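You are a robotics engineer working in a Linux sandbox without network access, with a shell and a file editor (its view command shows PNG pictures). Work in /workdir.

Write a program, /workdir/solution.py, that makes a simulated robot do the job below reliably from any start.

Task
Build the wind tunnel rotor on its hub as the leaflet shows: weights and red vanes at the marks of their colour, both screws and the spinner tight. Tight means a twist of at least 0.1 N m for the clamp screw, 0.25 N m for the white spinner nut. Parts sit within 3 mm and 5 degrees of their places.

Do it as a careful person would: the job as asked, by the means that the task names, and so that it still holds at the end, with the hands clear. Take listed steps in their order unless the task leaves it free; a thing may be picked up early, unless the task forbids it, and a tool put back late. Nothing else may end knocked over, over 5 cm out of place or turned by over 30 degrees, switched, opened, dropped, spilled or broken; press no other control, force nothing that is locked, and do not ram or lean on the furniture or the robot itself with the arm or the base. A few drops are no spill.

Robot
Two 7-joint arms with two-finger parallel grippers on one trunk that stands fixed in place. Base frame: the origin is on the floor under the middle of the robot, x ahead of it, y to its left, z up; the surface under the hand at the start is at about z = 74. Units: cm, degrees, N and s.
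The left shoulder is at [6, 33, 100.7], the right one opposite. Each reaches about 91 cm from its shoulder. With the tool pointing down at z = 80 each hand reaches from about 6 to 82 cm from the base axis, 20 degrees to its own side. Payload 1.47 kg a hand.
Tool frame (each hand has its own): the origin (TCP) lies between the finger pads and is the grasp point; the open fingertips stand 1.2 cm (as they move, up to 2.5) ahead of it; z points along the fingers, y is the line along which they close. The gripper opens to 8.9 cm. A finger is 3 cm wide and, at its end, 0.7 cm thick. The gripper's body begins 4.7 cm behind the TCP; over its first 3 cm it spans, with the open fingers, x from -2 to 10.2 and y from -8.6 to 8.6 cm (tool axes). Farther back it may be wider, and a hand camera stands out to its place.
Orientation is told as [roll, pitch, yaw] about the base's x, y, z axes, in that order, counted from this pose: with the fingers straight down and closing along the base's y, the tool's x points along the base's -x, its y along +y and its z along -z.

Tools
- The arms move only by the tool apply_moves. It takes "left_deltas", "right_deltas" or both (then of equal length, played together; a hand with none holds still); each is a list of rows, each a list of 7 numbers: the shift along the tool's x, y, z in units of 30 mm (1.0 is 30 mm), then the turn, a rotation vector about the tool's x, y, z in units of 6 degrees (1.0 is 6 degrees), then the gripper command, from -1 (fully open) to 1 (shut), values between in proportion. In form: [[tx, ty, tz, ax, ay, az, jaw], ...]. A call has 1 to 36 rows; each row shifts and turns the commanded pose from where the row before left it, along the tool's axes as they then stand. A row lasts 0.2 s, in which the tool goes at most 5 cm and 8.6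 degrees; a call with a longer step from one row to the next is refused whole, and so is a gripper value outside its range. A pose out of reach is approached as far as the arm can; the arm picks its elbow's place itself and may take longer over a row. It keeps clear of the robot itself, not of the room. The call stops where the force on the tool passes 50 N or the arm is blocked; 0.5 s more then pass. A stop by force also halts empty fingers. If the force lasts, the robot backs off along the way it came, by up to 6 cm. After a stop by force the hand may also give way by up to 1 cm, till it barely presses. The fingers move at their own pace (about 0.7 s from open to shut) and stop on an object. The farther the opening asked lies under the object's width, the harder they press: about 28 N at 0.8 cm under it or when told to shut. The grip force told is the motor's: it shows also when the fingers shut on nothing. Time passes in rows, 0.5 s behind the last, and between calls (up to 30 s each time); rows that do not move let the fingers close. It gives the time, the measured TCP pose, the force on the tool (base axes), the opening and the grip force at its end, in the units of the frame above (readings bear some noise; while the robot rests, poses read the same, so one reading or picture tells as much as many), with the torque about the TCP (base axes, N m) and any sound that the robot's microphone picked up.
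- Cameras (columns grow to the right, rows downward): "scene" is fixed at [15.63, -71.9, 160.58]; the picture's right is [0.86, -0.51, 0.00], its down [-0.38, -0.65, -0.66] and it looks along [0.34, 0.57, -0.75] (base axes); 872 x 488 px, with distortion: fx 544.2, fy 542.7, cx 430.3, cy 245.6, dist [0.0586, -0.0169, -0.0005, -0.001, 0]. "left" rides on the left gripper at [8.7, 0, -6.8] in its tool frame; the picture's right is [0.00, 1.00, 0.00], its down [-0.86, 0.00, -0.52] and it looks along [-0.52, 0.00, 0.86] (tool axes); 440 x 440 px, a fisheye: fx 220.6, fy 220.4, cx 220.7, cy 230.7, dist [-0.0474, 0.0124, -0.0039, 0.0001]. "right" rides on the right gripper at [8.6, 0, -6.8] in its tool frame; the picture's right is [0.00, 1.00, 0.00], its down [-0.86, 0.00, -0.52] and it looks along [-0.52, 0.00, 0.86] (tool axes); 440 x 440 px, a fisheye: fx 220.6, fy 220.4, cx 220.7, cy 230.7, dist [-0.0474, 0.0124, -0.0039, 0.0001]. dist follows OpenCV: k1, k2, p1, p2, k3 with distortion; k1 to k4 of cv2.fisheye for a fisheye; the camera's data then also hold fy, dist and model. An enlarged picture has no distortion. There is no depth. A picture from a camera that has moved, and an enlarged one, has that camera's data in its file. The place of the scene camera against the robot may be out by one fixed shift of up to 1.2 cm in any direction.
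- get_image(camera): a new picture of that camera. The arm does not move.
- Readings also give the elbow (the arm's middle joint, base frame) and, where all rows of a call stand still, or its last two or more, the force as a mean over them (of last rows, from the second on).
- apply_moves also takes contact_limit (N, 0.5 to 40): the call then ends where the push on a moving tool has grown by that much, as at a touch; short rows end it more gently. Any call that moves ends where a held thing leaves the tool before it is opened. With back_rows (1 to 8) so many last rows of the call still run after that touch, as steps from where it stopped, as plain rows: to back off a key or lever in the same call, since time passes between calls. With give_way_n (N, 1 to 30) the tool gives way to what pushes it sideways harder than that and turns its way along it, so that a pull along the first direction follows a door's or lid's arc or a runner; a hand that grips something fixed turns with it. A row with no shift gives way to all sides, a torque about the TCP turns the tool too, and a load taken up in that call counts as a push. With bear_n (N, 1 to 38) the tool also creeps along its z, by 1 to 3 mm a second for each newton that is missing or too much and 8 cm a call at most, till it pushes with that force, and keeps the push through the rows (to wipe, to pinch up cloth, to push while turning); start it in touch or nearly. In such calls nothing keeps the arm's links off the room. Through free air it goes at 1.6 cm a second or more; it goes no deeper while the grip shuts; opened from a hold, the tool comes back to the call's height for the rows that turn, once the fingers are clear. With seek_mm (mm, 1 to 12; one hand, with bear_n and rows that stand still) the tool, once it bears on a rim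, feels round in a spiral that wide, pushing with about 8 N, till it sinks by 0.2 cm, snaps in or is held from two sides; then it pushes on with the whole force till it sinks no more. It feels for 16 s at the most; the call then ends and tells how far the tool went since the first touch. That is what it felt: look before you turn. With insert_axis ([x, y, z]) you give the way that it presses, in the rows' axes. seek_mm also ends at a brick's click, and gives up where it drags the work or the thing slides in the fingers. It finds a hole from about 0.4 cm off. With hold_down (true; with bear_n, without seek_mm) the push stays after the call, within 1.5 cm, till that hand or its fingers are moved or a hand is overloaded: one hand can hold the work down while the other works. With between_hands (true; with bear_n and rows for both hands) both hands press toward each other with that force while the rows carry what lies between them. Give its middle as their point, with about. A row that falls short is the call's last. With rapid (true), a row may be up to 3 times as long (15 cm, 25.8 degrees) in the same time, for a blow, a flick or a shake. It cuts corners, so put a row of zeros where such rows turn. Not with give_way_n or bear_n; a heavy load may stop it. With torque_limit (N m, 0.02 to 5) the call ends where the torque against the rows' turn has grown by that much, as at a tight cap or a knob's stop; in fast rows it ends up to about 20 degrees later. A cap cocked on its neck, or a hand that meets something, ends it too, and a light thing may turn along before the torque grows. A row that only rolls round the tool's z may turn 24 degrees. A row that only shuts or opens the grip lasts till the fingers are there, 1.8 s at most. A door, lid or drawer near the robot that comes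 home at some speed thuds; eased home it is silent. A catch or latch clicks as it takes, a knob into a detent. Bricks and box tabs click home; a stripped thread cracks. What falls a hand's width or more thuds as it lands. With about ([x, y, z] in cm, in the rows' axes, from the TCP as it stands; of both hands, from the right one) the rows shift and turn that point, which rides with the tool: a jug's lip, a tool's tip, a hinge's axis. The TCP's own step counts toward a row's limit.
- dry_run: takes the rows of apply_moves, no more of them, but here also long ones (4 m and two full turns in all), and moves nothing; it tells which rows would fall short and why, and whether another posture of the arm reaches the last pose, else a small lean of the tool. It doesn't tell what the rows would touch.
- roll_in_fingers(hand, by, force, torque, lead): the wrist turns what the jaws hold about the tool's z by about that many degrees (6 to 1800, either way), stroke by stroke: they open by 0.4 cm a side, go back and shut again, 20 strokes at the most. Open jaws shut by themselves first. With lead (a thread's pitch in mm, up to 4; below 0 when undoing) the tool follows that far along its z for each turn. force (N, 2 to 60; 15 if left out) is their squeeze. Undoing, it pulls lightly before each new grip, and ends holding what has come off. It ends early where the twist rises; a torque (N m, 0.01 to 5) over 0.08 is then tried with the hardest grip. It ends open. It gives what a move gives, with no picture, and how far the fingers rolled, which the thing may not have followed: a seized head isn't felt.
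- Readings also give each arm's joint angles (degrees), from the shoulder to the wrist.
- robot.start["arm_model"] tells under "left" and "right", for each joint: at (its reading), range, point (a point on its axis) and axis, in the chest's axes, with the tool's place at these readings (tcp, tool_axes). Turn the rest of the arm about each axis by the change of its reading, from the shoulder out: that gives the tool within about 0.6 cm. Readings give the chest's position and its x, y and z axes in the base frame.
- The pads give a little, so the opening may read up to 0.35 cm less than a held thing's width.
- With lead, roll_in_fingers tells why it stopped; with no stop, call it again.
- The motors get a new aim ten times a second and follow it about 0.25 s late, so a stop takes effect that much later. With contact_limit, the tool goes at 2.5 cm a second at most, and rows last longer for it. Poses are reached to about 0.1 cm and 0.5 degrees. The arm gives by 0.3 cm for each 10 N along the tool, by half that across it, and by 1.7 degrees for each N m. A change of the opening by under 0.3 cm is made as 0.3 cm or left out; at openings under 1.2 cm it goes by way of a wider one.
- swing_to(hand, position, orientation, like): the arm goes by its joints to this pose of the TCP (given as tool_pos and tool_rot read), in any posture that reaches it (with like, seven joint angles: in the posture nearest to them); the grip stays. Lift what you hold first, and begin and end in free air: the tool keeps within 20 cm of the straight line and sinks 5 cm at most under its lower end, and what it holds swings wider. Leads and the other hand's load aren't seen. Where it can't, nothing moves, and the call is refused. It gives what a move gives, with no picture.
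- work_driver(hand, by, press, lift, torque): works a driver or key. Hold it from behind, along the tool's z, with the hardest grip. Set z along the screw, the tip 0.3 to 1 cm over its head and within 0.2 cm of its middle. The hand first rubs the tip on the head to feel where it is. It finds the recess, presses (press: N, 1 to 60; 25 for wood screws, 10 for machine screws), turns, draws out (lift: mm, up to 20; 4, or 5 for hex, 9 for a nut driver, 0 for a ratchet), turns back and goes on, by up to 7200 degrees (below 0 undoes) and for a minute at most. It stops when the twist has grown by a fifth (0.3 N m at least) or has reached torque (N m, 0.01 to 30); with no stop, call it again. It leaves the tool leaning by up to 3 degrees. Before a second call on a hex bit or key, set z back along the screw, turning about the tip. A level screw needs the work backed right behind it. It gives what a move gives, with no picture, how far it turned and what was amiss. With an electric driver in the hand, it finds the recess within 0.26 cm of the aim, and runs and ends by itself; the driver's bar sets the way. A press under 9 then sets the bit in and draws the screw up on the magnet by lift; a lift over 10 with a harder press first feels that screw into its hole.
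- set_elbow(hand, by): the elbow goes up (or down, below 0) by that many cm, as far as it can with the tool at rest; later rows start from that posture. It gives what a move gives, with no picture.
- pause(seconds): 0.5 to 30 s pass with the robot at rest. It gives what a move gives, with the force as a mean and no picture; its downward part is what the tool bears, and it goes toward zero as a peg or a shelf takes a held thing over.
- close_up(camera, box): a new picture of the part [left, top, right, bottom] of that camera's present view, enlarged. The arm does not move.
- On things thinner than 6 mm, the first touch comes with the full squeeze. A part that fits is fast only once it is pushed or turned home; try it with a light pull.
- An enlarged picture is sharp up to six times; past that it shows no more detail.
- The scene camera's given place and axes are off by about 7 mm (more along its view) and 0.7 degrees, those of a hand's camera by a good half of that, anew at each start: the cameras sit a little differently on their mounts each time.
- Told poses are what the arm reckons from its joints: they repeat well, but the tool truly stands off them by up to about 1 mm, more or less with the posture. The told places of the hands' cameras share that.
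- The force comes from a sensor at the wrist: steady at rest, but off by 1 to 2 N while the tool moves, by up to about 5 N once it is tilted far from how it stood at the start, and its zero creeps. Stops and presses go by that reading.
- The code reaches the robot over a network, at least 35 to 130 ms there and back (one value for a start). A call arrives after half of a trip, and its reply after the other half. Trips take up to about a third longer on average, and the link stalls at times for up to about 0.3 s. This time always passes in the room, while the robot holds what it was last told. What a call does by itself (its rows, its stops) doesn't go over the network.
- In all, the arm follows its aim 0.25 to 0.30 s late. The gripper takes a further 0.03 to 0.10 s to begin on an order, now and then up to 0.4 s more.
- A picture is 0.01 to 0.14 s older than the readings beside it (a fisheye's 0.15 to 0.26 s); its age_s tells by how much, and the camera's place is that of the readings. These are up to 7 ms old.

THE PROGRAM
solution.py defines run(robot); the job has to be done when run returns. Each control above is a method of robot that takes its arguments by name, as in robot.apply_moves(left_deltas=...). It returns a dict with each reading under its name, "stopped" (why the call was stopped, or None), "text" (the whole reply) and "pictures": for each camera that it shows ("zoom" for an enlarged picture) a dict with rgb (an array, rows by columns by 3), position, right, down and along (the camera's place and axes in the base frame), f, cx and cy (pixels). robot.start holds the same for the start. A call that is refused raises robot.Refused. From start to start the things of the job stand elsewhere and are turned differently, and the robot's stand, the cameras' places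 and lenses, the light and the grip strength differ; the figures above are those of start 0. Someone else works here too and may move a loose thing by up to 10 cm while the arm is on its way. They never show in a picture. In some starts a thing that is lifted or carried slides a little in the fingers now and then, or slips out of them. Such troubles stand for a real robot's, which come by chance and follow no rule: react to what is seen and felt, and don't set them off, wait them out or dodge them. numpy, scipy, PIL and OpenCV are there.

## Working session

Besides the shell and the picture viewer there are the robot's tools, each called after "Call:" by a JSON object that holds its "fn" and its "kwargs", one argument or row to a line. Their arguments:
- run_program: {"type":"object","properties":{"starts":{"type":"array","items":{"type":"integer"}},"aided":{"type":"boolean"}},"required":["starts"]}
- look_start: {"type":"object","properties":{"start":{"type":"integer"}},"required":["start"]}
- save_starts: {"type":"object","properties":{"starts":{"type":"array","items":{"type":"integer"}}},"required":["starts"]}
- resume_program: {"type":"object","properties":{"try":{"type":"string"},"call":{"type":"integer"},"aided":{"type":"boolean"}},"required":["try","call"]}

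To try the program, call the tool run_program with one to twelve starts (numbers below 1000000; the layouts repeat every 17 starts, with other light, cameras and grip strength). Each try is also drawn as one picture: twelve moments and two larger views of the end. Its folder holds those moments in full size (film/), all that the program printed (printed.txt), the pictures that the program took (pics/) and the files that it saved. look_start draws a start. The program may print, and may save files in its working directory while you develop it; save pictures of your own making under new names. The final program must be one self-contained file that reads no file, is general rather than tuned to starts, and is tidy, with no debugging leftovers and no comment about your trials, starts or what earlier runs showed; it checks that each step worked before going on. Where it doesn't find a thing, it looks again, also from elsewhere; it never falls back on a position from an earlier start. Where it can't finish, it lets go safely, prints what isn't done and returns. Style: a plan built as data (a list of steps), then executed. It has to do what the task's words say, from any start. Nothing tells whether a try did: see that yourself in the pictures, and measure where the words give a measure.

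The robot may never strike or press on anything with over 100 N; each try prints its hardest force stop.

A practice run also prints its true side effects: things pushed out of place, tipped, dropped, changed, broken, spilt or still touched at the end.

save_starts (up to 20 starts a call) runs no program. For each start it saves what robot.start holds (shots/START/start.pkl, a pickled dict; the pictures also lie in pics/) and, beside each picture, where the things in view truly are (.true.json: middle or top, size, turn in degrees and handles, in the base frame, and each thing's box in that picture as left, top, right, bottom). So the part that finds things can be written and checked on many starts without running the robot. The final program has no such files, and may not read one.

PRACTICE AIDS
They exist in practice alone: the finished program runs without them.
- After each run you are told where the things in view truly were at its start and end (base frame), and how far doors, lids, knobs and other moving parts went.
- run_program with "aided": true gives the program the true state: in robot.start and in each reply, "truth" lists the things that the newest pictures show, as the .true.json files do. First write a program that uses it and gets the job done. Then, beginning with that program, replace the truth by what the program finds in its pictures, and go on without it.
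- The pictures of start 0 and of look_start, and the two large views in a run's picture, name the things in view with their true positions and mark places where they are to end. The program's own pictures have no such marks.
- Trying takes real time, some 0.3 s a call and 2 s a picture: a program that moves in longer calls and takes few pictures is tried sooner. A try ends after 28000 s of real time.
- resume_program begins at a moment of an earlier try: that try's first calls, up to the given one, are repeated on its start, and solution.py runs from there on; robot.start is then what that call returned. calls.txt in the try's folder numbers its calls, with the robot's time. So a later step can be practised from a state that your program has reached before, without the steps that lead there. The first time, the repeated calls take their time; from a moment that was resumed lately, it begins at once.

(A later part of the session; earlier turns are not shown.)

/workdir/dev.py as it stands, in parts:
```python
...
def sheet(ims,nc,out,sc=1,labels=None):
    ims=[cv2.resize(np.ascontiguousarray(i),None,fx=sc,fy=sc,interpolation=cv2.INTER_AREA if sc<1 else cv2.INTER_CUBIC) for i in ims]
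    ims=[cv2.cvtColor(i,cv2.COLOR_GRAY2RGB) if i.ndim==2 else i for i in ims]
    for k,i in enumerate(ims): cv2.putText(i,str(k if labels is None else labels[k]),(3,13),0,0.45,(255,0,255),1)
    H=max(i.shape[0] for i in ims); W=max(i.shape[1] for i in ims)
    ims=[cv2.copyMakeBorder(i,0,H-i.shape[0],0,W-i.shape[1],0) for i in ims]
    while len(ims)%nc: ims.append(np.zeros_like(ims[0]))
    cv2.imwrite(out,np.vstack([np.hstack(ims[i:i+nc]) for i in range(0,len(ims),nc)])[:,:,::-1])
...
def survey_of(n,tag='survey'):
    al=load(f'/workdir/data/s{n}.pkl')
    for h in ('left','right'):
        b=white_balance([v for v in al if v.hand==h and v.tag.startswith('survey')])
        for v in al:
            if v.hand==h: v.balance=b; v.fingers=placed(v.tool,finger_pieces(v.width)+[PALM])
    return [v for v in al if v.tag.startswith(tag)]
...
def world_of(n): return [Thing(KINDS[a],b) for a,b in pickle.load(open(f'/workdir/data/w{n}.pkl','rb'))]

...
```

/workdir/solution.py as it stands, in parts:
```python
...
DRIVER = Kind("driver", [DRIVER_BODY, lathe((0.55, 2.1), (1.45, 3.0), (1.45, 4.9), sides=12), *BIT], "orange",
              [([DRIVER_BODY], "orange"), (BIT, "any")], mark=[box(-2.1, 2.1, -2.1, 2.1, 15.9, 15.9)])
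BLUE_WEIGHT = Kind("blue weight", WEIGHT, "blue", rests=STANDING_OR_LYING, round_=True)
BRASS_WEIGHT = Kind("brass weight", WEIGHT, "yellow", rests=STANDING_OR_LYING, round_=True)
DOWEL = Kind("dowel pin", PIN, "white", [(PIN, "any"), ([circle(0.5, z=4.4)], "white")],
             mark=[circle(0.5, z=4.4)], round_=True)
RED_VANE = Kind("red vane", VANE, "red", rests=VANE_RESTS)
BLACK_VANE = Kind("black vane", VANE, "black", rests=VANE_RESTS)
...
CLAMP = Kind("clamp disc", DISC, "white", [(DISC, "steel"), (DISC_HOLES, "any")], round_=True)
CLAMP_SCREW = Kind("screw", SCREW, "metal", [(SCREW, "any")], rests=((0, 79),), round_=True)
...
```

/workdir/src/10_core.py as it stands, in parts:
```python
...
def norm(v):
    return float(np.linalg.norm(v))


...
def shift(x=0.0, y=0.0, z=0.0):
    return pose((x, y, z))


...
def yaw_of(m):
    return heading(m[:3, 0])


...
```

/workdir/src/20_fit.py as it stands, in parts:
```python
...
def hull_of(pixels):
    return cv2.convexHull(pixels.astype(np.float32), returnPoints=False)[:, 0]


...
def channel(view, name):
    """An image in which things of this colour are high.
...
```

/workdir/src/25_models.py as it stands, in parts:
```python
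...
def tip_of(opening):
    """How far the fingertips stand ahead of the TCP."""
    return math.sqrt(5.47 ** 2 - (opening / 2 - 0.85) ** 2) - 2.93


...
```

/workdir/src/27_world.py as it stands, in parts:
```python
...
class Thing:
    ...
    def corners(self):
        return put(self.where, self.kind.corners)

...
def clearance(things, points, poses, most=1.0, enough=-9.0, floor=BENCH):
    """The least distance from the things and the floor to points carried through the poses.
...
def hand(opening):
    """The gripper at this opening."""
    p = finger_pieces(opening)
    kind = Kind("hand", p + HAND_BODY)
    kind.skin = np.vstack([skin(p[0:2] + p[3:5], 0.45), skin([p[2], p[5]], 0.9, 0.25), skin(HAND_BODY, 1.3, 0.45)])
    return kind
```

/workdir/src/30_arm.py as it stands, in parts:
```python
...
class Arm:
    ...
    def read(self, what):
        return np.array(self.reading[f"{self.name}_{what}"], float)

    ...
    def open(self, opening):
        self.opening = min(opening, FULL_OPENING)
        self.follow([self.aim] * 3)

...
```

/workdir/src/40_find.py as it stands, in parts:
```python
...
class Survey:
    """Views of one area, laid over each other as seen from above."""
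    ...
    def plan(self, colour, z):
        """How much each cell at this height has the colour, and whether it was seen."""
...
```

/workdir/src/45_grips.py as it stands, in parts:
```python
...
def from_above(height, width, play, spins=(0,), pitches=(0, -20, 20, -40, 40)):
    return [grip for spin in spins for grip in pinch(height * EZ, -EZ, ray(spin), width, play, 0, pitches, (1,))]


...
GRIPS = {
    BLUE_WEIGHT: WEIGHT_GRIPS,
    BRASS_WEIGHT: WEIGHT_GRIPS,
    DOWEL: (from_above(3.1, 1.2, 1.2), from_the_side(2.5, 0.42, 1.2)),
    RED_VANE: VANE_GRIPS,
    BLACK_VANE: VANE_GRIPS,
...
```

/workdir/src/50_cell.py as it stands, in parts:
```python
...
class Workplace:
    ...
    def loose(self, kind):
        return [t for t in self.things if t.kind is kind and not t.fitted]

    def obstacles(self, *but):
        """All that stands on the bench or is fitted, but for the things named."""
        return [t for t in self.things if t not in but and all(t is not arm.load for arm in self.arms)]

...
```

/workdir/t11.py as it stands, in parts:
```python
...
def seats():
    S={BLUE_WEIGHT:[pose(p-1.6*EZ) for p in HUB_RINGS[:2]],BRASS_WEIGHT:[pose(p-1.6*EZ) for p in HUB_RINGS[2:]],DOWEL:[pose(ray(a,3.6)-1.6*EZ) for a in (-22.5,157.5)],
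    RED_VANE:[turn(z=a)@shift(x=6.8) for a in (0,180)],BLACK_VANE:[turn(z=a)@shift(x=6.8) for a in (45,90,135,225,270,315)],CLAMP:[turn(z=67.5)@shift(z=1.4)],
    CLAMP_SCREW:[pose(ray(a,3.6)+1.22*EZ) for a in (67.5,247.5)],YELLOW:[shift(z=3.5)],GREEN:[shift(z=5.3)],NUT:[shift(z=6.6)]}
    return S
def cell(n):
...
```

```bash
cd /workdir && cat exp/common.py dev.py t11.py sh.py; cat exp/phys3.py exp/proto.txt
```

```text
# ==== development harness ====
import pickle, time, copyreg, os, sys, traceback
np.set_printoptions(precision=2,suppress=True,linewidth=170)
SHOTS=[]; LOG=[]; T0=time.time(); RB=[None]
KINDS={k.name:k for k in list(globals().values()) if isinstance(k,Kind)}
class Rec:
    def __init__(s,r): s.r=r; s.n=0; s.start=r.start; s.Refused=r.Refused; s.t=0; RB[0]=s; s.last=r.start
    def __getattr__(s,name):
        def f(**k):
            try: out=getattr(s.r,name)(**k)
            except s.Refused as e:
                LOG.append(f'   refused {name} {e}'); raise
            s.n+=1; s.t=out.get('time_s',s.t); s.last=out
            o={a:b for a,b in k.items() if 'deltas' not in a}
            if name!='close_up':
                h=k.get('hand') or ('left' if 'left_deltas' in k else 'right')
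                LOG.append(f"   #{s.n} {name[:5]} {h[0]} {len(k.get(h+'_deltas',[]))} {o if name!='swing_to' else ''} p{out[h+'_tool_pos']} r{out[h+'_tool_rot']} F{out[h+'_force']} T{out[h+'_wrist_torque']} w{out[h+'_gripper_width']} g{out[h+'_gripper_force']} q{np.round(out[h+'_joint angles']).astype(int).tolist()} {out['stopped'] or ''} "+' | '.join(l for l in out['text'].split('\n') if not l.startswith(('left_','right_','time_s','chest'))))
            return out
        return f
def trace(*a):
    LOG.append(f'[{RB[0].n} {RB[0].t:.0f}s r{time.time()-T0:.0f} p{len(SHOTS)}] '+' '.join(('%.2f'%x if isinstance(x,float) else str(x)) for x in a))
_close_up=Arm.close_up
def _cu(arm,points,border=0.0):
    v=_close_up(arm,points,border)
    tag='/'.join(f.name for f in traceback.extract_stack()[-4:-1])
    SHOTS.append(dict(tag=tag,png=cv2.imencode('.jpg',v.rgb,[cv2.IMWRITE_JPEG_QUALITY,97,cv2.IMWRITE_JPEG_SAMPLING_FACTOR,cv2.IMWRITE_JPEG_SAMPLING_FACTOR_444])[1],told=v.told,f=v.f,centre=v.centre,model=None,dist=None,tool=arm.pose,hand=arm.name,mount=arm.mount,width=arm.width,q=arm.read('joint angles'),fix=arm.fix,balance=arm.balance,call=RB[0].n,truth=RB[0].last.get('truth'),fits=[]))
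    v.shot=SHOTS[-1]
    return v
Arm.close_up=_cu
def note(views,kind,where):
    for v in views: v.shot['fits'].append((kind.name,where))
def state(w):
    return dict(things=[(t.kind.name,t.where,t.fitted,t.quality) for t in w.things],arms=[dict(aim=a.aim,opening=a.opening,mount=a.mount,fix=a.fix,balance=a.balance,hub=a.hub,hold=a.hold,load=w.things.index(a.load) if a.load else None) for a in w.arms],
        rounds=w.rounds,blue=getattr(w,'blue_holes',None),survey=w.survey and (w.survey.low,cv2.imencode('.png',w.survey.bare)[1],cv2.imencode('.png',w.survey.bench)[1]))
def restore(w,s):
    w.things=[]
    for k,p,f,q in s['things']: w.things.append(Thing(KINDS[k],p,q)); w.things[-1].fitted=f
    for a,d in zip(w.arms,s['arms']):
        a.__dict__.update(d); a.load=None if d['load'] is None else w.things[d['load']]
    w.rounds=s['rounds']; w.blue_holes=s['blue']
    if s['survey']:
        w.survey=Survey.__new__(Survey); w.survey.low=s['survey'][0]; w.survey.bare,w.survey.bench=(cv2.imdecode(x,0) for x in s['survey'][1:])
STATES={}
def checkpoint(w):
    STATES[RB[0].n]=dict(pickle.loads(pickle.dumps(state(w))),t=RB[0].t); trace('checkpoint')
def dump():
    pickle.dump(SHOTS,open('shots.pkl','wb')); pickle.dump(dict(STATES,start=RB[0].start),open('states.pkl','wb')); open('log.txt','w').write('\n'.join(LOG)+'\n')
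def begin(robot,cls,resume=None):
    """a fresh workplace, or the one of a checkpoint if this is a resumed try"""
    r=Rec(robot)
    if robot.start.get('time_s',0)==0: return cls(r)
    S=pickle.load(open(f'/workdir/runs/{resume}/states.pkl','rb')); now=robot.start; r.start=S.pop('start')
    n=min(S,key=lambda k:abs(S[k]['t']-now['time_s'])); w=cls(r); restore(w,S[n]); r.n=n
    for a in w.arms: a.reading=now
    return w
import glob,pickle,sys
for _f in sorted(glob.glob('/workdir/src/*.py')): exec(compile(open(_f).read(),_f,'exec'))
np.set_printoptions(precision=3,suppress=True,linewidth=150)
def load(path):
    out=[]
    for s in pickle.load(open(path,'rb')):
        t=s['told']
        v=View(dict(rgb=cv2.imdecode(s['png'],1),right=t[:3,0],down=t[:3,1],along=t[:3,2],position=t[:3,3],f=s['f'][0],fy=s['f'][1],cx=s['centre'][0],cy=s['centre'][1],model=s['model'],dist=s['dist']))
        v.tag=s['tag']; v.tool=s['tool']; v.hand=s['hand']; v.mount=s['mount']; v.width=s['width']; v.q=s['q']; v.extra=s
        if s.get('fix') is not None: v.correct(s['fix'])
        if 'balance' in s: v.balance=s['balance']; v.fingers=placed(v.tool,finger_pieces(v.width)+[PALM])
        out.append(v)
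    return out
def sheet(ims,nc,out,sc=1,labels=None):
    ims=[cv2.resize(np.ascontiguousarray(i),None,fx=sc,fy=sc,interpolation=cv2.INTER_AREA if sc<1 else cv2.INTER_CUBIC) for i in ims]
    ims=[cv2.cvtColor(i,cv2.COLOR_GRAY2RGB) if i.ndim==2 else i for i in ims]
    for k,i in enumerate(ims): cv2.putText(i,str(k if labels is None else labels[k]),(3,13),0,0.45,(255,0,255),1)
    H=max(i.shape[0] for i in ims); W=max(i.shape[1] for i in ims)
    ims=[cv2.copyMakeBorder(i,0,H-i.shape[0],0,W-i.shape[1],0) for i in ims]
    while len(ims)%nc: ims.append(np.zeros_like(ims[0]))
    cv2.imwrite(out,np.vstack([np.hstack(ims[i:i+nc]) for i in range(0,len(ims),nc)])[:,:,::-1])
class Fake:
    def __init__(s,n): s.start=pickle.load(open(f'/workdir/shots/{n}/start.pkl','rb'))
def survey_of(n,tag='survey'):
    al=load(f'/workdir/data/s{n}.pkl')
    for h in ('left','right'):
        b=white_balance([v for v in al if v.hand==h and v.tag.startswith('survey')])
        for v in al:
            if v.hand==h: v.balance=b; v.fingers=placed(v.tool,finger_pieces(v.width)+[PALM])
    return [v for v in al if v.tag.startswith(tag)]
import json,time
def truth_of(n):
    T={}
    for f in glob.glob(f'/workdir/shots/{n%17}/pics/*.true.json'):
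        for t in json.load(open(f))['things']: T[tuple(t['centre'])]=t
    return list(T.values())
KINDS={k.name:k for k in globals().values() if isinstance(k,Kind)}
def draw(v,things,sc=2,col=(0,255,0),feat=True):
    im=cv2.resize(v.rgb,None,fx=sc,fy=sc,interpolation=cv2.INTER_CUBIC)
    for k,w in things:
        for shape,_ in (k.features if feat else [(k.shape,0)]):
            p,_=outline(v,shape,w,3.0)
            for q in v.project(put(w,p)):
                if v.shows(q): cv2.circle(im,tuple(np.int32(((q+.5)*sc-.5)*4)),2,col,-1,cv2.LINE_AA,2)
    return im
def world_of(n): return [Thing(KINDS[a],b) for a,b in pickle.load(open(f'/workdir/data/w{n}.pkl','rb'))]

def trace(*a): print(*a)
def note(*a): pass
def states(run): return pickle.load(open(f'/workdir/runs/{run}/states.pkl','rb'))
def workplace(run,n=None,cls=None):
    S=states(run); r=Fake(0); r.start=S.pop('start'); s=S[n or max(S)]; w=(cls or globals().get('Job',Workplace))(r)
    src=open('/workdir/exp/common.py').read(); exec(src[src.index('def restore'):src.index('STATES={}')],globals()); restore(w,s); return w
def show(run,idx,nc=4,out='v/a.png',sc=1):
    vs=load(f'/workdir/runs/{run}/shots.pkl'); idx=[i for i in idx if i<len(vs)]
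    sheet([draw(vs[i],[(KINDS[k],p) for k,p in vs[i].extra['fits']],1) for i in idx],nc,out,sc,['%d %s'%(i,vs[i].tag[-30:]) for i in idx])
exec(open('dev.py').read())
def seats():
    S={BLUE_WEIGHT:[pose(p-1.6*EZ) for p in HUB_RINGS[:2]],BRASS_WEIGHT:[pose(p-1.6*EZ) for p in HUB_RINGS[2:]],DOWEL:[pose(ray(a,3.6)-1.6*EZ) for a in (-22.5,157.5)],
    RED_VANE:[turn(z=a)@shift(x=6.8) for a in (0,180)],BLACK_VANE:[turn(z=a)@shift(x=6.8) for a in (45,90,135,225,270,315)],CLAMP:[turn(z=67.5)@shift(z=1.4)],
    CLAMP_SCREW:[pose(ray(a,3.6)+1.22*EZ) for a in (67.5,247.5)],YELLOW:[shift(z=3.5)],GREEN:[shift(z=5.3)],NUT:[shift(z=6.6)]}
    return S
def cell(n):
    w=Planner(Fake(n)); w.things=world_of(n); w.things[0].fitted=True
    for a in w.arms: a.hub=w.things[0].where
    import os
    f=f'data/b{n}.pkl'
    if not os.path.exists(f):
        S=Survey(survey_of(n),*AREA).find_bench(); pickle.dump((S.low,S.bare,S.bench),open(f,'wb'))
    w.survey=Survey.__new__(Survey); w.survey.low,w.survey.bare,w.survey.bench=pickle.load(open(f,'rb'))
    return w
def desc(r):
    s=r.start; return s.arm.name[0].upper()+('>' if r.meeting is not None else '')+('%.0f'%(s.cost+r.end.cost))+('t%.0f'%tilt_of(s.where@s.grip.tool,-EZ) if tilt_of(s.where@s.grip.tool,-EZ)>3 else '')+('w%.1f'%s.grip.width+str(r.meeting[0][:3,3].round().astype(int).tolist()).replace(' ','') if r.meeting is not None else '')
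if __name__=='__main__':
  for n in map(int,sys.argv[1:]):
    w=cell(n); out=[]; T=time.time()
    for k,ss in seats().items():
        out.append(k.name[:3]+k.name.split()[-1][0]+':')
        for seat in ss:
            ts=sorted(w.loose(k),key=lambda t:norm(t.middle-w.things[0].middle))
            if not ts: out.append('none'); continue
            t=ts[0]; t0=time.time(); r=w.route(t,seat)
            if r: out.append(desc(r))
            else:
                r=w.detour(t,seat); out.append('DET'+str(t.middle[:2].round())+desc(r)+str(r.end.where[:2,3].round()) if r else 'FAIL'+str(t.middle.round()))
            if time.time()-t0>6: out[-1]+='(%ds)'%(time.time()-t0)
            t.where=w.things[0].where@seat; t.fitted=True
    print(n,'%ds'%(time.time()-T),' '.join(out),flush=True)
exec(open('/workdir/dev.py').read())
idx=[]
for a in sys.argv[2].split(','): idx+=list(range(int(a.split('-')[0]),int(a.split('-')[-1])+1))
show(sys.argv[1],idx,int(sys.argv[3]) if len(sys.argv)>3 else 4,sc=float(sys.argv[4]) if len(sys.argv)>4 else 1)
def best_grip(w,arm,thing,where,extra=None):
    out=[]
    for g in GRIPS[thing.kind][0]:
        if g.cost>0: continue
        T=where@g.tool; q=arm.posture(T)
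        if q is None or (extra is not None and arm.posture(extra@g.tool) is None): continue
        r=w.room(hand_skin(round(g.width+g.play,1)),[T@shift(z=-d) for d in (0.4,2,5)]+([extra@g.tool@shift(z=-.4)] if extra is not None else []),but=[thing])
        out.append((r-abs(q[6])/1000,g))
    return max(out,key=lambda o:o[0])
def pick(w,arm,thing,g):
    k=thing.kind
    arm.opening=g.width+g.play
    w.travel(arm,thing.where@g.tool@shift(z=-8)); arm.follow([arm.aim])
    v=arm.close_up(put(thing.where,k.corners),1.5)
    p,q=fit([v],k.features,thing.where,(.5,.5,0,0,0,0 if k.round and k is not CLAMP else 3),.25,.5,in_front(w.obstacles(thing),k,thing.where))
    trace('hover',k.name,(p-thing.where)[:3,3],gap(p,thing.where)[1],q); thing.where=p; note([v],k,p)
    T=p@g.tool
    arm.move(T@shift(z=-2.2),within=.07)
    trace('short',arm.feel(T))
    hold=inv(arm.pose)@p
    arm.grip(0); trace('width',arm.width)
    arm.load,arm.hold=thing,inv(g.tool)
    arm.feel(moved(arm.aim,2.2*EZ),15); arm.move(moved(arm.aim,3*EZ))
    v=arm.close_up(put(arm.pose@arm.hold,k.corners),1.0)
    p,q=fit([v],k.features,arm.pose@arm.hold,(.2,.1,0,0,0,0),.2,0,axes=arm.pose[:3,:3]); note([v],k,p)
    trace('inhand',(inv(arm.pose)@p-arm.hold)[:3,3],(hold-arm.hold)[:3,3],q)
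def insert(w,arm,seat,depth,over=0.6,off=(0,0,0),release=True):
    T=moved(seat@inv(arm.hold),np.array(off)); k=arm.load.kind
    w.travel(arm,moved(T,(depth+2)*EZ)); arm.move(moved(T,(depth+.4)*EZ),within=.06)
    v=arm.close_up(put(arm.pose@arm.hold,k.corners),2.0); note([v],k,arm.pose@arm.hold); note([v],HUB,arm.hub)
    for i in range(3):
        s=arm.feel(moved(T,-over*EZ),4); trace('insert',k.name,s-over,arm.read('force'),(arm.pose-T)[:2,3])
        if s-over<.5: break
    else:
        arm.follow([arm.aim]*3,bear_n=8,seek_mm=4); arm.aim=arm.pose; trace('seek',(arm.pose-T)[:3,3],arm.read('force'))
    if not release: return
    t=arm.load; t.where=arm.pose@arm.hold; arm.grip(arm.width+1.0); arm.load=None; t.fitted=True
    arm.move(moved(arm.aim,7*EZ),1.5); v=arm.close_up(put(t.where,k.corners),2.0); note([v],k,t.where)
def place_round(w,arm,seat,g):
    out=[]
    for s in range(0,360,15):
        T=seat@turn(z=s)@g.tool; q=arm.posture(T)
        if q is not None: out.append((w.room(hand_skin(round(g.width+1,1)),[moved(T,d*EZ) for d in (.4,2,5)])-abs(q[6])/1000,s))
    trace('place room',max(out)); return seat@turn(z=max(out)[1])
def short(t): return ' | '.join(l for l in t.split('\n') if not l.startswith(('left_','right_','time_s','chest','left j','right j')))
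def run(robot):
    w=begin(robot,Workplace,'018_start0'); L,R=w.arms
    try:
        d=R.load; T=d.where@inv(R.hold)
        w.travel(R,moved(T,9*EZ),.1); R.move(moved(T,7*EZ),1,.05)
        trace('back',R.feel(moved(T,-.5*EZ),6,.5)-.5,R.read('force'))
        R.grip(6); R.load=None; R.move(moved(R.aim,9*EZ),1.5); checkpoint(w)
        for k,z,A in ((YELLOW,3.5,L),(GREEN,5.3,L),(NUT,6.5,R)):
            t=w.loose(k)[0]; r,g=best_grip(w,A,t,t.where); pick(w,A,t,g)
            T=place_round(w,A,A.hub@shift(z=z),g)@inv(A.hold); up=7.9-z
            w.travel(A,moved(T,(up+2)*EZ)); A.move(moved(T,(up+.4)*EZ),within=.06)
            for i in range(2): trace(k.name,A.feel(moved(T,-.5*EZ),4,.3)-.5,A.read('force'),(A.pose-T)[:2,3])
            v=A.close_up(put(A.pose@A.hold,k.corners),1.0); note([v],k,v.tool@A.hold); checkpoint(w)
            if k is NUT:
                for j in range(3):
                    s=A.call('roll_in_fingers',by=1800,lead=1.5,torque=.4)
                    trace(short(s),(A.pose-T)[:3,3],A.read('force'),A.read('wrist_torque'),A.width,A.read('tool_rot'))
                    v=A.close_up(put(A.pose@A.hold,k.corners),1.0); note([v],k,v.tool@A.hold); checkpoint(w)
            t.where=A.pose@A.hold; A.grip(A.width+1.0); A.load=None; t.fitted=True
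            A.move(moved(A.aim,9*EZ),1.5); v=A.close_up(put(t.where,k.corners),2.0); note([v],k,A.hub@shift(z=z)); checkpoint(w)
    finally:
        dump(); print('\n'.join(l for l in LOG if l[0]=='['))
def best_grip(w,arm,thing,where,extra=None):
    out=[]
    for g in GRIPS[thing.kind][0]:
        if g.cost>0: continue
        T=where@g.tool; q=arm.posture(T)
        if q is None or (extra is not None and arm.posture(extra@g.tool) is None): continue
        r=w.room(hand_skin(round(g.width+g.play,1)),[T@shift(z=-d) for d in (0.4,2,5)]+([extra@g.tool@shift(z=-.4)] if extra is not None else []),but=[thing])
        out.append((r-abs(q[6])/1000,g))
    return max(out,key=lambda o:o[0])
def pick(w,arm,thing,g):
    k=thing.kind
    arm.opening=g.width+g.play
    w.travel(arm,thing.where@g.tool@shift(z=-8)); arm.follow([arm.aim])
    v=arm.close_up(put(thing.where,k.corners),1.5)
    p,q=fit([v],k.features,thing.where,(.5,.5,0,0,0,0 if k.round and k is not CLAMP else 3),.25,.5,in_front(w.obstacles(thing),k,thing.where))
    trace('hover',k.name,(p-thing.where)[:3,3],gap(p,thing.where)[1],q); thing.where=p; note([v],k,p)
    T=p@g.tool
    arm.move(T@shift(z=-2.2),within=.07)
    trace('short',arm.feel(T))
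    hold=inv(arm.pose)@p
    arm.grip(0); trace('width',arm.width)
    arm.load,arm.hold=thing,inv(g.tool)
    arm.feel(moved(arm.aim,2.2*EZ),15); arm.move(moved(arm.aim,3*EZ))
    v=arm.close_up(put(arm.pose@arm.hold,k.corners),1.0)
    p,q=fit([v],k.features,arm.pose@arm.hold,(.2,.1,0,0,0,0),.2,0,axes=arm.pose[:3,:3]); note([v],k,p)
    trace('inhand',(inv(arm.pose)@p-arm.hold)[:3,3],(hold-arm.hold)[:3,3],q)
def insert(w,arm,seat,depth,over=0.6,off=(0,0,0),release=True):
    T=moved(seat@inv(arm.hold),np.array(off)); k=arm.load.kind
    w.travel(arm,moved(T,(depth+2)*EZ)); arm.move(moved(T,(depth+.4)*EZ),within=.06)
    v=arm.close_up(put(arm.pose@arm.hold,k.corners),2.0); note([v],k,arm.pose@arm.hold); note([v],HUB,arm.hub)
    for i in range(3):
        s=arm.feel(moved(T,-over*EZ),4); trace('insert',k.name,s-over,arm.read('force'),(arm.pose-T)[:2,3])
        if s-over<.5: break
    else:
        arm.follow([arm.aim]*3,bear_n=8,seek_mm=4); arm.aim=arm.pose; trace('seek',(arm.pose-T)[:3,3],arm.read('force'))
    if not release: return
    t=arm.load; t.where=arm.pose@arm.hold; arm.grip(arm.width+1.0); arm.load=None; t.fitted=True
    arm.move(moved(arm.aim,7*EZ),1.5); v=arm.close_up(put(t.where,k.corners),2.0); note([v],k,t.where)
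def place_round(w,arm,seat,g):
    out=[]
    for s in range(0,360,15):
        T=seat@turn(z=s)@g.tool; q=arm.posture(T)
        if q is not None: out.append((w.room(hand_skin(round(g.width+1,1)),[moved(T,d*EZ) for d in (.4,2,5)])-abs(q[6])/1000,s))
    trace('place room',max(out)); return seat@turn(z=max(out)[1])
```

View /workdir/start0/pics/000_scene.png

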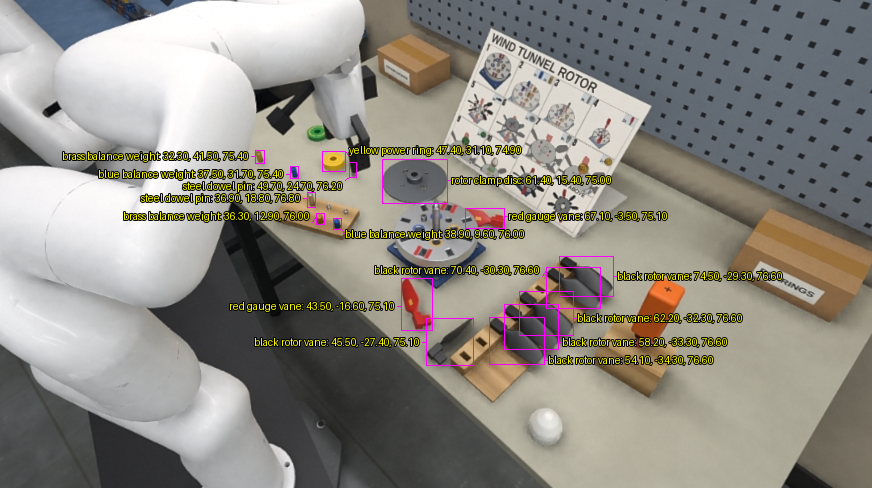

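```bash
cd /workdir && cat > t12.py <<'EOF'
exec(open('t11.py').read().split("if __name__")[0])
w=cell(0)
t=w.loose(BLUE_WEIGHT)[0]; g=GRIPS[BLUE_WEIGHT][0][0]
print(g.tool, t.where)
for arm in w.arms:
  for where in (t.where, arm.hub@seats()[BLUE_WEIGHT][0]):
    pts=hand(round(g.width+g.play,1)).skin
    print([round(clearance(w.obstacles(t),pts,[where@l@g.tool@shift(z=-d) for d in (.15,1.5,3,5,7.5)],.8),2) for l in ROUND])
print(tip_of(1.4),tip_of(2.6),tip_of(0),tip_of(5.35),tip_of(6.75))
EOF
python3 t12.py
```

```text
[[ 0.     1.     0.     0.   ]
 [ 1.     0.     0.     0.   ]
 [ 0.     0.    -1.     4.388]
 [ 0.     0.     0.     1.   ]] [[ 0.633  0.774  0.    38.975]
 [-0.774  0.633  0.     9.466]
 [ 0.     0.     1.    74.6  ]
 [ 0.     0.     0.     1.   ]]
[0.8, 0.7, 0.8, 0.8, 0.8, 0.8, 0.8, 0.8, 0.8, 0.8, 0.8, 0.71, 0.8, 0.7, 0.8, 0.8, 0.8, 0.8, 0.8, 0.8, 0.8, 0.8, 0.8, 0.71]
[-0.8, -0.63, -0.89, -0.8, -0.71, -0.21, -0.2, -0.21, -0.08, -0.08, -0.21, -0.71, -0.8, -0.89, -0.63, -0.8, -0.62, -0.29, -0.21, -0.21, -0.08, -0.08, -0.29, -0.62]
[0.8, 0.7, 0.8, 0.8, 0.8, 0.8, 0.8, 0.8, 0.8, 0.8, 0.8, 0.71, 0.8, 0.7, 0.8, 0.8, 0.8, 0.8, 0.8, 0.8, 0.8, 0.8, 0.8, 0.71]
[-0.8, -0.63, -0.89, -0.8, -0.71, -0.21, -0.2, -0.21, -0.08, -0.08, -0.21, -0.71, -0.8, -0.89, -0.63, -0.8, -0.62, -0.29, -0.21, -0.21, -0.08, -0.08, -0.29, -0.62]
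2.537942940448446 2.5214585204328572 2.473554385772387 2.2265758987917548 1.9223473700880063
```

```bash
cd /workdir && grep -n "WEIGHT\|DOWEL" src_old/45*; cat > t12.py <<'EOF'
exec(open('t11.py').read().split("if __name")[0])
w=cell(0); arm=w.arms[0]
S=seats()
for k,hs in ((BLUE_WEIGHT,(1.85,2.05)),(BRASS_WEIGHT,(1.85,2.05)),(DOWEL,(3.1,3.4)),(RED_VANE,None),(BLACK_VANE,None),(CLAMP,None),(CLAMP_SCREW,None)):
  for seat in S[k]:
    t=w.loose(k)[0]
    for h in hs or [0]:
      g=GRIPS[k][0][0]
      if h: g=from_above(h,g.width,1)[0]
      for play in (0,.5,.8):
        pts=hand(round(g.width+play,1)).skin; where=arm.hub@seat
        print(k.name,h,play,' '.join('%.2f'%clearance(w.obstacles(t),pts,[where@l@g.tool@shift(z=-d) for d in (.15,1.5,3,5,7.5)],.8) for l in k.alike[:12]))
    t.where=where; t.fitted=True
EOF
python3 t12.py
```

```text
58:WEIGHT_GRIPS = (from_above(1.8, 1.4, 1.2), from_the_side(1.3, 0.5, 1.4, 1.0))
61:    BLUE_WEIGHT: WEIGHT_GRIPS,
62:    BRASS_WEIGHT: WEIGHT_GRIPS,
63:    DOWEL: (from_above(3.2, 1.2, 1.2), from_the_side(2.6, 0.42, 1.2, 1.0)),
blue weight 1.85 0 -0.83 -0.74 -0.79 -0.83 -0.71 -0.21 0.07 0.07 0.01 0.11 -0.21 -0.71
blue weight 1.85 0.5 -0.96 -0.72 -0.70 -0.96 -0.71 -0.21 -0.11 -0.02 -0.10 -0.10 -0.21 -0.71
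blue weight 1.85 0.8 -0.86 -0.61 -0.77 -0.86 -0.71 -0.21 -0.18 -0.02 -0.10 -0.10 -0.21 -0.71
blue weight 2.05 0 -0.83 -0.74 -0.79 -0.83 -0.51 -0.21 0.07 0.10 0.10 0.11 -0.21 -0.51
blue weight 2.05 0.5 -0.96 -0.72 -0.70 -0.96 -0.51 -0.21 -0.11 0.10 0.10 0.10 -0.21 -0.51
blue weight 2.05 0.8 -0.86 -0.61 -0.77 -0.86 -0.51 -0.21 -0.18 -0.01 0.10 0.10 -0.21 -0.51
blue weight 1.85 0 0.11 0.01 0.05 0.07 -0.29 -0.62 -0.83 -0.74 -0.79 -0.83 -0.71 -0.21
blue weight 1.85 0.5 -0.10 -0.10 -0.02 -0.10 -0.29 -0.62 -0.96 -0.72 -0.70 -0.96 -0.71 -0.21
blue weight 1.85 0.8 -0.10 -0.10 -0.02 -0.18 -0.29 -0.62 -0.86 -0.61 -0.77 -0.86 -0.71 -0.21
blue weight 2.05 0 0.11 0.10 0.10 0.07 -0.29 -0.51 -0.83 -0.74 -0.79 -0.83 -0.51 -0.21
blue weight 2.05 0.5 0.10 0.10 0.10 -0.10 -0.29 -0.51 -0.96 -0.72 -0.70 -0.96 -0.51 -0.21
blue weight 2.05 0.8 0.10 0.10 -0.01 -0.18 -0.29 -0.51 -0.86 -0.61 -0.77 -0.86 -0.51 -0.21
brass weight 1.85 0 -0.83 -0.79 -0.74 -0.83 -0.62 -0.29 0.07 0.07 0.01 0.11 -0.29 -0.62
brass weight 1.85 0.5 -0.96 -0.70 -0.72 -0.96 -0.62 -0.29 -0.11 -0.02 -0.10 -0.10 -0.29 -0.62
brass weight 1.85 0.8 -0.86 -0.77 -0.61 -0.86 -0.62 -0.29 -0.18 -0.02 -0.10 -0.10 -0.29 -0.62
brass weight 2.05 0 -0.83 -0.79 -0.74 -0.83 -0.51 -0.29 0.07 0.10 0.10 0.11 -0.29 -0.51
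brass weight 2.05 0.5 -0.96 -0.70 -0.72 -0.96 -0.51 -0.29 -0.11 0.10 0.10 0.10 -0.29 -0.51
brass weight 2.05 0.8 -0.86 -0.77 -0.61 -0.86 -0.51 -0.29 -0.18 -0.01 0.10 0.10 -0.29 -0.51
brass weight 1.85 0 0.11 0.01 0.05 0.07 -0.21 -0.71 -0.83 -0.79 -0.74 -0.83 -0.62 -0.29
brass weight 1.85 0.5 -0.10 -0.10 -0.02 -0.10 -0.21 -0.71 -0.96 -0.70 -0.72 -0.96 -0.62 -0.29
brass weight 1.85 0.8 -0.10 -0.10 -0.02 -0.18 -0.21 -0.71 -0.86 -0.77 -0.61 -0.86 -0.62 -0.29
brass weight 2.05 0 0.11 0.10 0.10 0.07 -0.21 -0.51 -0.83 -0.79 -0.74 -0.83 -0.51 -0.29
brass weight 2.05 0.5 0.10 0.10 0.10 -0.10 -0.21 -0.51 -0.96 -0.70 -0.72 -0.96 -0.51 -0.29
brass weight 2.05 0.8 0.10 0.10 -0.01 -0.18 -0.21 -0.51 -0.86 -0.77 -0.61 -0.86 -0.51 -0.29
dowel pin 3.1 0 -0.58 -0.13 0.39 0.45 0.53 0.53 0.45 0.39 -0.13 -0.58 -0.32 -0.33
dowel pin 3.1 0.5 -0.64 -0.23 0.39 0.44 0.48 0.48 0.44 0.39 -0.23 -0.64 -0.55 -0.56
dowel pin 3.1 0.8 -0.62 -0.26 0.40 0.45 0.45 0.45 0.45 0.40 -0.26 -0.62 -0.61 -0.52
dowel pin 3.4 0 -0.48 -0.09 0.39 0.75 0.80 0.80 0.75 0.39 -0.09 -0.48 -0.50 -0.45
dowel pin 3.4 0.5 -0.68 -0.21 0.39 0.74 0.74 0.74 0.74 0.39 -0.21 -0.68 -0.49 -0.44
dowel pin 3.4 0.8 -0.62 -0.26 0.40 0.75 0.75 0.75 0.75 0.40 -0.26 -0.62 -0.40 -0.42
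dowel pin 3.1 0 -0.58 -0.13 0.39 0.45 0.53 0.53 0.45 0.39 -0.13 -0.58 -0.33 -0.32
dowel pin 3.1 0.5 -0.64 -0.23 0.39 0.44 0.48 0.48 0.44 0.39 -0.23 -0.64 -0.56 -0.55
dowel pin 3.1 0.8 -0.62 -0.26 0.46 0.45 0.45 0.45 0.45 0.46 -0.26 -0.62 -0.52 -0.61
dowel pin 3.4 0 -0.48 -0.09 0.39 0.75 0.80 0.80 0.75 0.39 -0.09 -0.48 -0.45 -0.50
dowel pin 3.4 0.5 -0.68 -0.21 0.39 0.74 0.74 0.74 0.74 0.39 -0.21 -0.68 -0.44 -0.49
dowel pin 3.4 0.8 -0.62 -0.26 0.47 0.75 0.75 0.75 0.75 0.47 -0.26 -0.62 -0.42 -0.40
red vane 0 0 0.45
red vane 0 0.5 0.46
red vane 0 0.8 0.47
red vane 0 0 0.45
red vane 0 0.5 0.46
red vane 0 0.8 0.47
black vane 0 0 0.45
black vane 0 0.5 0.46
black vane 0 0.8 0.47
black vane 0 0 0.45
black vane 0 0.5 0.46
black vane 0 0.8 0.47
black vane 0 0 0.45
black vane 0 0.5 0.46
black vane 0 0.8 0.47
black vane 0 0 0.45
black vane 0 0.5 0.46
black vane 0 0.8 0.47
black vane 0 0 0.45
black vane 0 0.5 0.46
black vane 0 0.8 0.47
black vane 0 0 0.45
black vane 0 0.5 0.46
black vane 0 0.8 0.47
clamp disc 0 0 0.80 0.80
clamp disc 0 0.5 0.80 0.80
clamp disc 0 0.8 0.80 0.80
screw 0 0 -0.11 -0.28 -0.20 -0.43 -0.43 -0.47 -0.43 -0.20 -0.28 -0.11 0.12 0.12
screw 0 0.5 -0.12 -0.42 -0.40 -0.65 -0.46 -0.51 -0.65 -0.40 -0.42 -0.12 0.15 0.15
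screw 0 0.8 -0.12 -0.48 -0.53 -0.64 -0.45 -0.43 -0.64 -0.53 -0.48 -0.12 0.18 0.18
screw 0 0 -0.11 -0.28 -0.20 -0.43 -0.47 -0.43 -0.43 -0.20 -0.28 -0.11 0.12 0.12
screw 0 0.5 -0.12 -0.42 -0.40 -0.65 -0.51 -0.46 -0.65 -0.40 -0.42 -0.12 0.15 0.15
screw 0 0.8 -0.12 -0.48 -0.53 -0.64 -0.43 -0.45 -0.64 -0.53 -0.48 -0.12 0.18 0.18
```

```bash
cd /workdir && sed -n 45,90p exp/phys2.py; ls runs; grep -h "^\[" runs/018_start0/log.txt runs/019_start0/log.txt | cut -c1-330; grep -h "work_" runs/018_start0/log.txt | cut -c1-500
```

```text
def run(robot):
    w=begin(robot,Workplace,'011_start0'); L,R=w.arms
    try:
        L.opening=0
        for i,h in enumerate([ray(157.5,3.6),ray(-22.5,3.6)]):
            p=put(L.hub,h); T=upright(p+(2.8+tip_of(0))*EZ,heading(p-L.hub[:3,3])+(0,180)[i])
            w.travel(L,moved(T,2.5*EZ),.1); trace('short',L.feel(moved(T,-.5*EZ),3)-.5)
            before=0
            for n in (10,16,22,28,36):
                g=moved(L.aim,ray(L.bearing(p),-.018*(n-before))); before=n
                L.follow([g]*6,bear_n=n); trace('bear',n,(L.pose-T)[:3,3],L.read('force'))
            L.follow([moved(L.aim,.5*EZ)],contact_limit=1); L.aim=L.pose; trace('rest',(L.pose-T)[:3,3],L.read('force'))
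            L.move(moved(L.aim,7*EZ),1.5)
        checkpoint(w)
        t=w.loose(CLAMP)[0]
        seat=L.hub@turn(z=67.5)@shift(z=1.4)
        r,g=best_grip(w,L,t,t.where,seat); trace('room',r); pick(w,L,t,g)
        T=seat@inv(L.hold)
        w.travel(L,moved(T,9*EZ)); L.move(moved(T,7*EZ),within=.06)
        v=L.close_up(put(L.pose@L.hold,CLAMP.corners),1.0); note([v],CLAMP,L.pose@L.hold)
        for i in range(2):
            s=L.feel(moved(T,-.4*EZ),5,.4)-.4; trace('disc',s,L.read('force'),(L.pose-T)[:2,3])
            if s<.2: break
            L.follow([L.aim]*3,bear_n=8,seek_mm=3); L.aim=L.pose; trace('seek',(L.pose-T)[:3,3],L.read('force'))
        v=L.close_up(put(L.pose@L.hold,CLAMP.corners),1.0); note([v],CLAMP,L.pose@L.hold)
        t.where=L.pose@L.hold; L.grip(L.width+1.0); L.load=None; t.fitted=True
        L.move(moved(L.aim,9*EZ),1.5); v=L.close_up(put(t.where,CLAMP.corners),1.0); note([v],CLAMP,seat)
        checkpoint(w)
        for t in w.loose(CLAMP_SCREW):
            trace('screw',t.where[:3,3],tilt_of(t.where))
            for el in (90,35):
                vs=w.look(L,t.middle,slant(L.bearing(t.middle)+60,el),16,1.5,[t]); note(vs,CLAMP_SCREW,t.where)
        h=put(seat,(3.6,0,.2))
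        for el in (80,35):
            w.look(L,h,slant(heading(h-seat[:3,3]),el),17,2,None)
        checkpoint(w)
    finally:
        dump(); print('\n'.join(l for l in LOG if l[0]=='['))
001_start0
003_start0
004_start0
005_start0
006_start0
006_start1
006_start10
006_start11
006_start2
006_start3
006_start4
006_start5
006_start6
006_start7
006_start8
006_start9
007_start12
007_start13
007_start14
007_start15
007_start16
008_start0
009_start0
010_start0
011_start0
012_start0
013_start0
014_start0
015_start0
016_start0
017_start0
018_start0
019_start0
[341 599s r6 p0] short -0.08
[343 605s r12 p0] lift 0.13 [ 0.3 -0.3 -3.5]
[348 614s r22 p2] [-0.08  0.04  0.7 ]
[348 614s r22 p2] checkpoint
[349 643s r51 p2] heard: click | turned: 0.0 | stopped: the twist has grown [ 0.08 -0.06 -0.92] [ 0.5 -0.2 -5.2] [   0.3    0.2 -165. ]
[350 643s r52 p3] checkpoint
[351 664s r82 p3] heard: click, click | turned: 0.0 | stopped: the twist has grown [ 0.07 -0.06 -0.93] [ 0.4  0.3 -5.5] [   0.5    0.2 -163. ]
[352 664s r83 p4] checkpoint
[354 666s r86 p5] checkpoint
[359 680s r107 p0] back 0.00 [ 0.5 -0.1 -2. ]
[361 683s r110 p0] checkpoint
[365 693s r116 p1] hover yellow ring [ 0.04 -0.07  0.  ] 0.00 1.00
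[367 697s r118 p1] short 0.01
[368 699s r119 p1] width 5.30
[371 702s r123 p2] inhand [-0.02  0.07  0.  ] [-0.03  0.04  0.01] 0.98
[371 702s r124 p2] place room (np.float64(0.999650512933788), 285)
[374 713s r134 p2] yellow ring 0.06 [ 1.2 -1.  -0.7] [ 0.09 -0.01]
[375 714s r136 p2] yellow ring 0.07 [ 0.7 -0.6 -0.6] [0.09 0.  ]
[376 714s r137 p3] checkpoint
[379 718s r140 p4] checkpoint
[382 725s r145 p5] hover green ring [ 0.02 -0.08  0.  ] 0.00 0.99
[384 729s r147 p5] short -0.01
[385 731s r148 p5] width 0.00
[388 734s r152 p6] inhand [ 0.  0. -0.] [-0.05  0.01 -0.01] 0.00
[388 734s r152 p6] place room (np.float64(0.9422473480991865), 270)
[391 743s r158 p6] green ring 2.47 [ 0.7 -0.4  0.1] [ 0.06 -0.01]
[392 744s r159 p6] green ring 2.47 [ 0.6 -0.3 -0.1] [ 0.06 -0.01]
[393 744s r159 p7] checkpoint
[396 748s r162 p8] checkpoint
[400 759s r168 p9] hover spinner [-0.01 -0.02  0.  ] 0.00 0.85
[404 765s r172 p9] short 0.04
[405 767s r174 p9] width 5.27
[408 771s r178 p10] inhand [-0.05  0.04  0.  ] [-0.01  0.04  0.04] 0.70
[408 771s r178 p10] place room (np.float64(0.4319383195854017), 75)
[413 781s r189 p10] spinner 0.99 [ 0.3 -0.2  0.3] [0.01 0.03]
[414 782s r190 p10] spinner 0.99 [ 0.9 -0.1  0.5] [0.01 0.03]
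[415 782s r191 p11] checkpoint
[416 847s r251 p11] fingers rolled: 1130.0 | strokes: 7 [-0.   -0.01  0.58] [ 0.3 -0.1  0. ] [ 0.    0.04 -0.02] 6.63 [ 0.1  0.1 46.9]
[417 847s r252 p12] checkpoint
[418 906s r307 p12] fingers rolled: 900.0 | strokes: 6 [0.04 0.04 0.38] [ 0.3 -0.2 -0.1] [0.03 0.05 0.  ] 6.63 [ 0.  -0.9 46.6]
[419 906s r308 p13] checkpoint
[420 939s r336 p13] fingers rolled: 132.0 | strokes: 4 | stopped: the twist at the wrist rose to the torque asked for [ 0.03 -0.    0.37] [ 0.3 -0.1  0. ] [ 0.01  0.05 -0.01] 6.60 [  -0.4    1.1 -151.7]
[421 939s r336 p14] checkpoint
[424 943s r339 p15] checkpoint
   #349 work_ r 0 {'hand': 'right', 'by': 3600, 'press': 10, 'lift': 4, 'torque': 0.3} p[53.54, -2.72, 101.19] r[0.3, 0.2, -165.0] F[0.5, -0.2, -5.2] T[0.05, 0.03, 0.06] w4.22 g28.0 q[18, 18, 17, 88, -6, 75, 21] the twist has grown heard: click | turned: 0.0 | stopped: the twist has grown
   #351 work_ r 0 {'hand': 'right', 'by': 3600, 'press': 10, 'lift': 4, 'torque': 0.3} p[53.51, -2.66, 101.18] r[0.5, 0.2, -163.0] F[0.4, 0.3, -5.5] T[-0.02, 0.03, 0.05] w4.22 g27.6 q[18, 18, 17, 88, -6, 75, 20] the twist has grown heard: click, click | turned: 0.0 | stopped: the twist has grown
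```

```bash
cd /workdir && grep -h "^\[" runs/011_start0/log.txt runs/012_start0/log.txt runs/01[5-7]_start0/log.txt | grep "insert\|seek\|inhand\|width\|hover" | cut -c1-150 | head -90
```

```text
[206 358s r117 p1] hover dowel pin [ 0.12 -0.12  0.  ] 0.00 0.65
[209 363s r120 p1] width 1.19
[212 367s r124 p2] inhand [-0.11  0.01  0.  ] [ 0.03  0.01 -0.  ] 0.70
[230 400s r159 p5] hover dowel pin [-0.03 -0.    0.  ] 0.00 0.78
[233 406s r163 p5] width 1.19
[236 410s r166 p6] inhand [-0.05  0.01  0.  ] [-0.03  0.01  0.07] 0.66
[275 478s r106 p1] hover clamp disc [-0.08  0.04  0.  ] 0.39 0.91
[279 485s r112 p1] width 3.77
[282 489s r117 p2] inhand [-0.02  0.02  0.  ] [-0.02 -0.05  0.07] 0.86
[287 504s r136 p3] seek [0.   0.06 0.08] [ 0.8 -0.5 -1.6]
[295 514s r44 p1] hover screw [ 0.07 -0.05  0.  ] 0.00 0.85
[298 519s r48 p1] width 1.05
[301 523s r53 p2] inhand [-0.1  -0.05  0.  ] [-0.05  0.06 -0.  ] 0.71
[311 553s r92 p4] seek [-0.01  0.02 -0.63] [-1.2  2.5  4.7] the left tool went since the first touch: [0.0, -0.01, -0.03]
```

```bash
cd /workdir && ls shots/1/pics; python3 - <<'EOF'
exec(open('dev.py').read())
ims=[]
for n in (0,1,6,8,12,13):
    vs=survey_of(n); S=Survey(vs,(15,-105),(110,70))
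    for v in vs:
        channel(v,'any')
        for i in range(3): v.channels['c%d'%i]=np.ascontiguousarray(v.channels['any'][...,i])
    im=np.uint8(np.clip(np.dstack([S.plan('c%d'%i,75)[0] for i in range(3)])*200,0,255))
    for t in world_of(n):
        c=(t.corners[:,:2]-S.low)/S.CELL; cv2.polylines(im,[np.int32(c[hull_of(c)])],True,(0,255,0),1)
    ims.append(np.ascontiguousarray(im.transpose(1,0,2)[::-1,::-1]))
sheet(ims,2,'v/a.png',1,(0,1,6,8,12,13))
for n in range(17):
    W=world_of(n); print(n,'hub',W[0].where[:2,3].round(),[(t.kind.name,t.where[:2,3].round().tolist(),round(norm(t.where[:2,3]-(6,-33))),round(yaw_of(t.where))) for t in W if t.kind in(DRIVER,)])
EOF
```

```text
000_left.json
000_left.png
000_left.true.json
000_right.json
000_right.png
000_right.true.json
000_scene.json
000_scene.png
000_scene.true.json
0 hub [54. -6.] [('driver', [70.0, -49.0], 66, 21)]
1 hub [ 56. -16.] [('driver', [82.0, -53.0], 78, -155)]
2 hub [57.  7.] [('driver', [66.0, -33.0], 60, 2)]
3 hub [ 51. -16.] [('driver', [67.0, -56.0], 65, 21)]
4 hub [ 50. -10.] [('driver', [50.0, -55.0], 49, 26)]
5 hub [ 61. -13.] [('driver', [69.0, -54.0], 67, 0)]
6 hub [ 60. -11.] [('driver', [63.0, -54.0], 60, 154)]
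7 hub [49. -6.] [('driver', [64.0, -50.0], 60, 77)]
8 hub [ 53. -27.] [('driver', [68.0, -19.0], 64, 113)]
9 hub [ 49. -11.] [('driver', [56.0, -54.0], 54, 10)]
10 hub [ 50. -12.] [('driver', [47.0, -52.0], 45, 33)]
11 hub [47. -6.] [('driver', [44.0, -50.0], 42, 58)]
12 hub [ 52. -28.] [('driver', [68.0, -19.0], 63, 75)]
13 hub [56. -9.] [('driver', [74.0, -45.0], 69, -133)]
14 hub [ 49. -19.] [('driver', [49.0, -62.0], 52, 160)]
15 hub [57. -8.] [('driver', [62.0, -54.0], 60, -156)]
16 hub [51. -2.] [('driver', [71.0, -42.0], 66, 153)]
```

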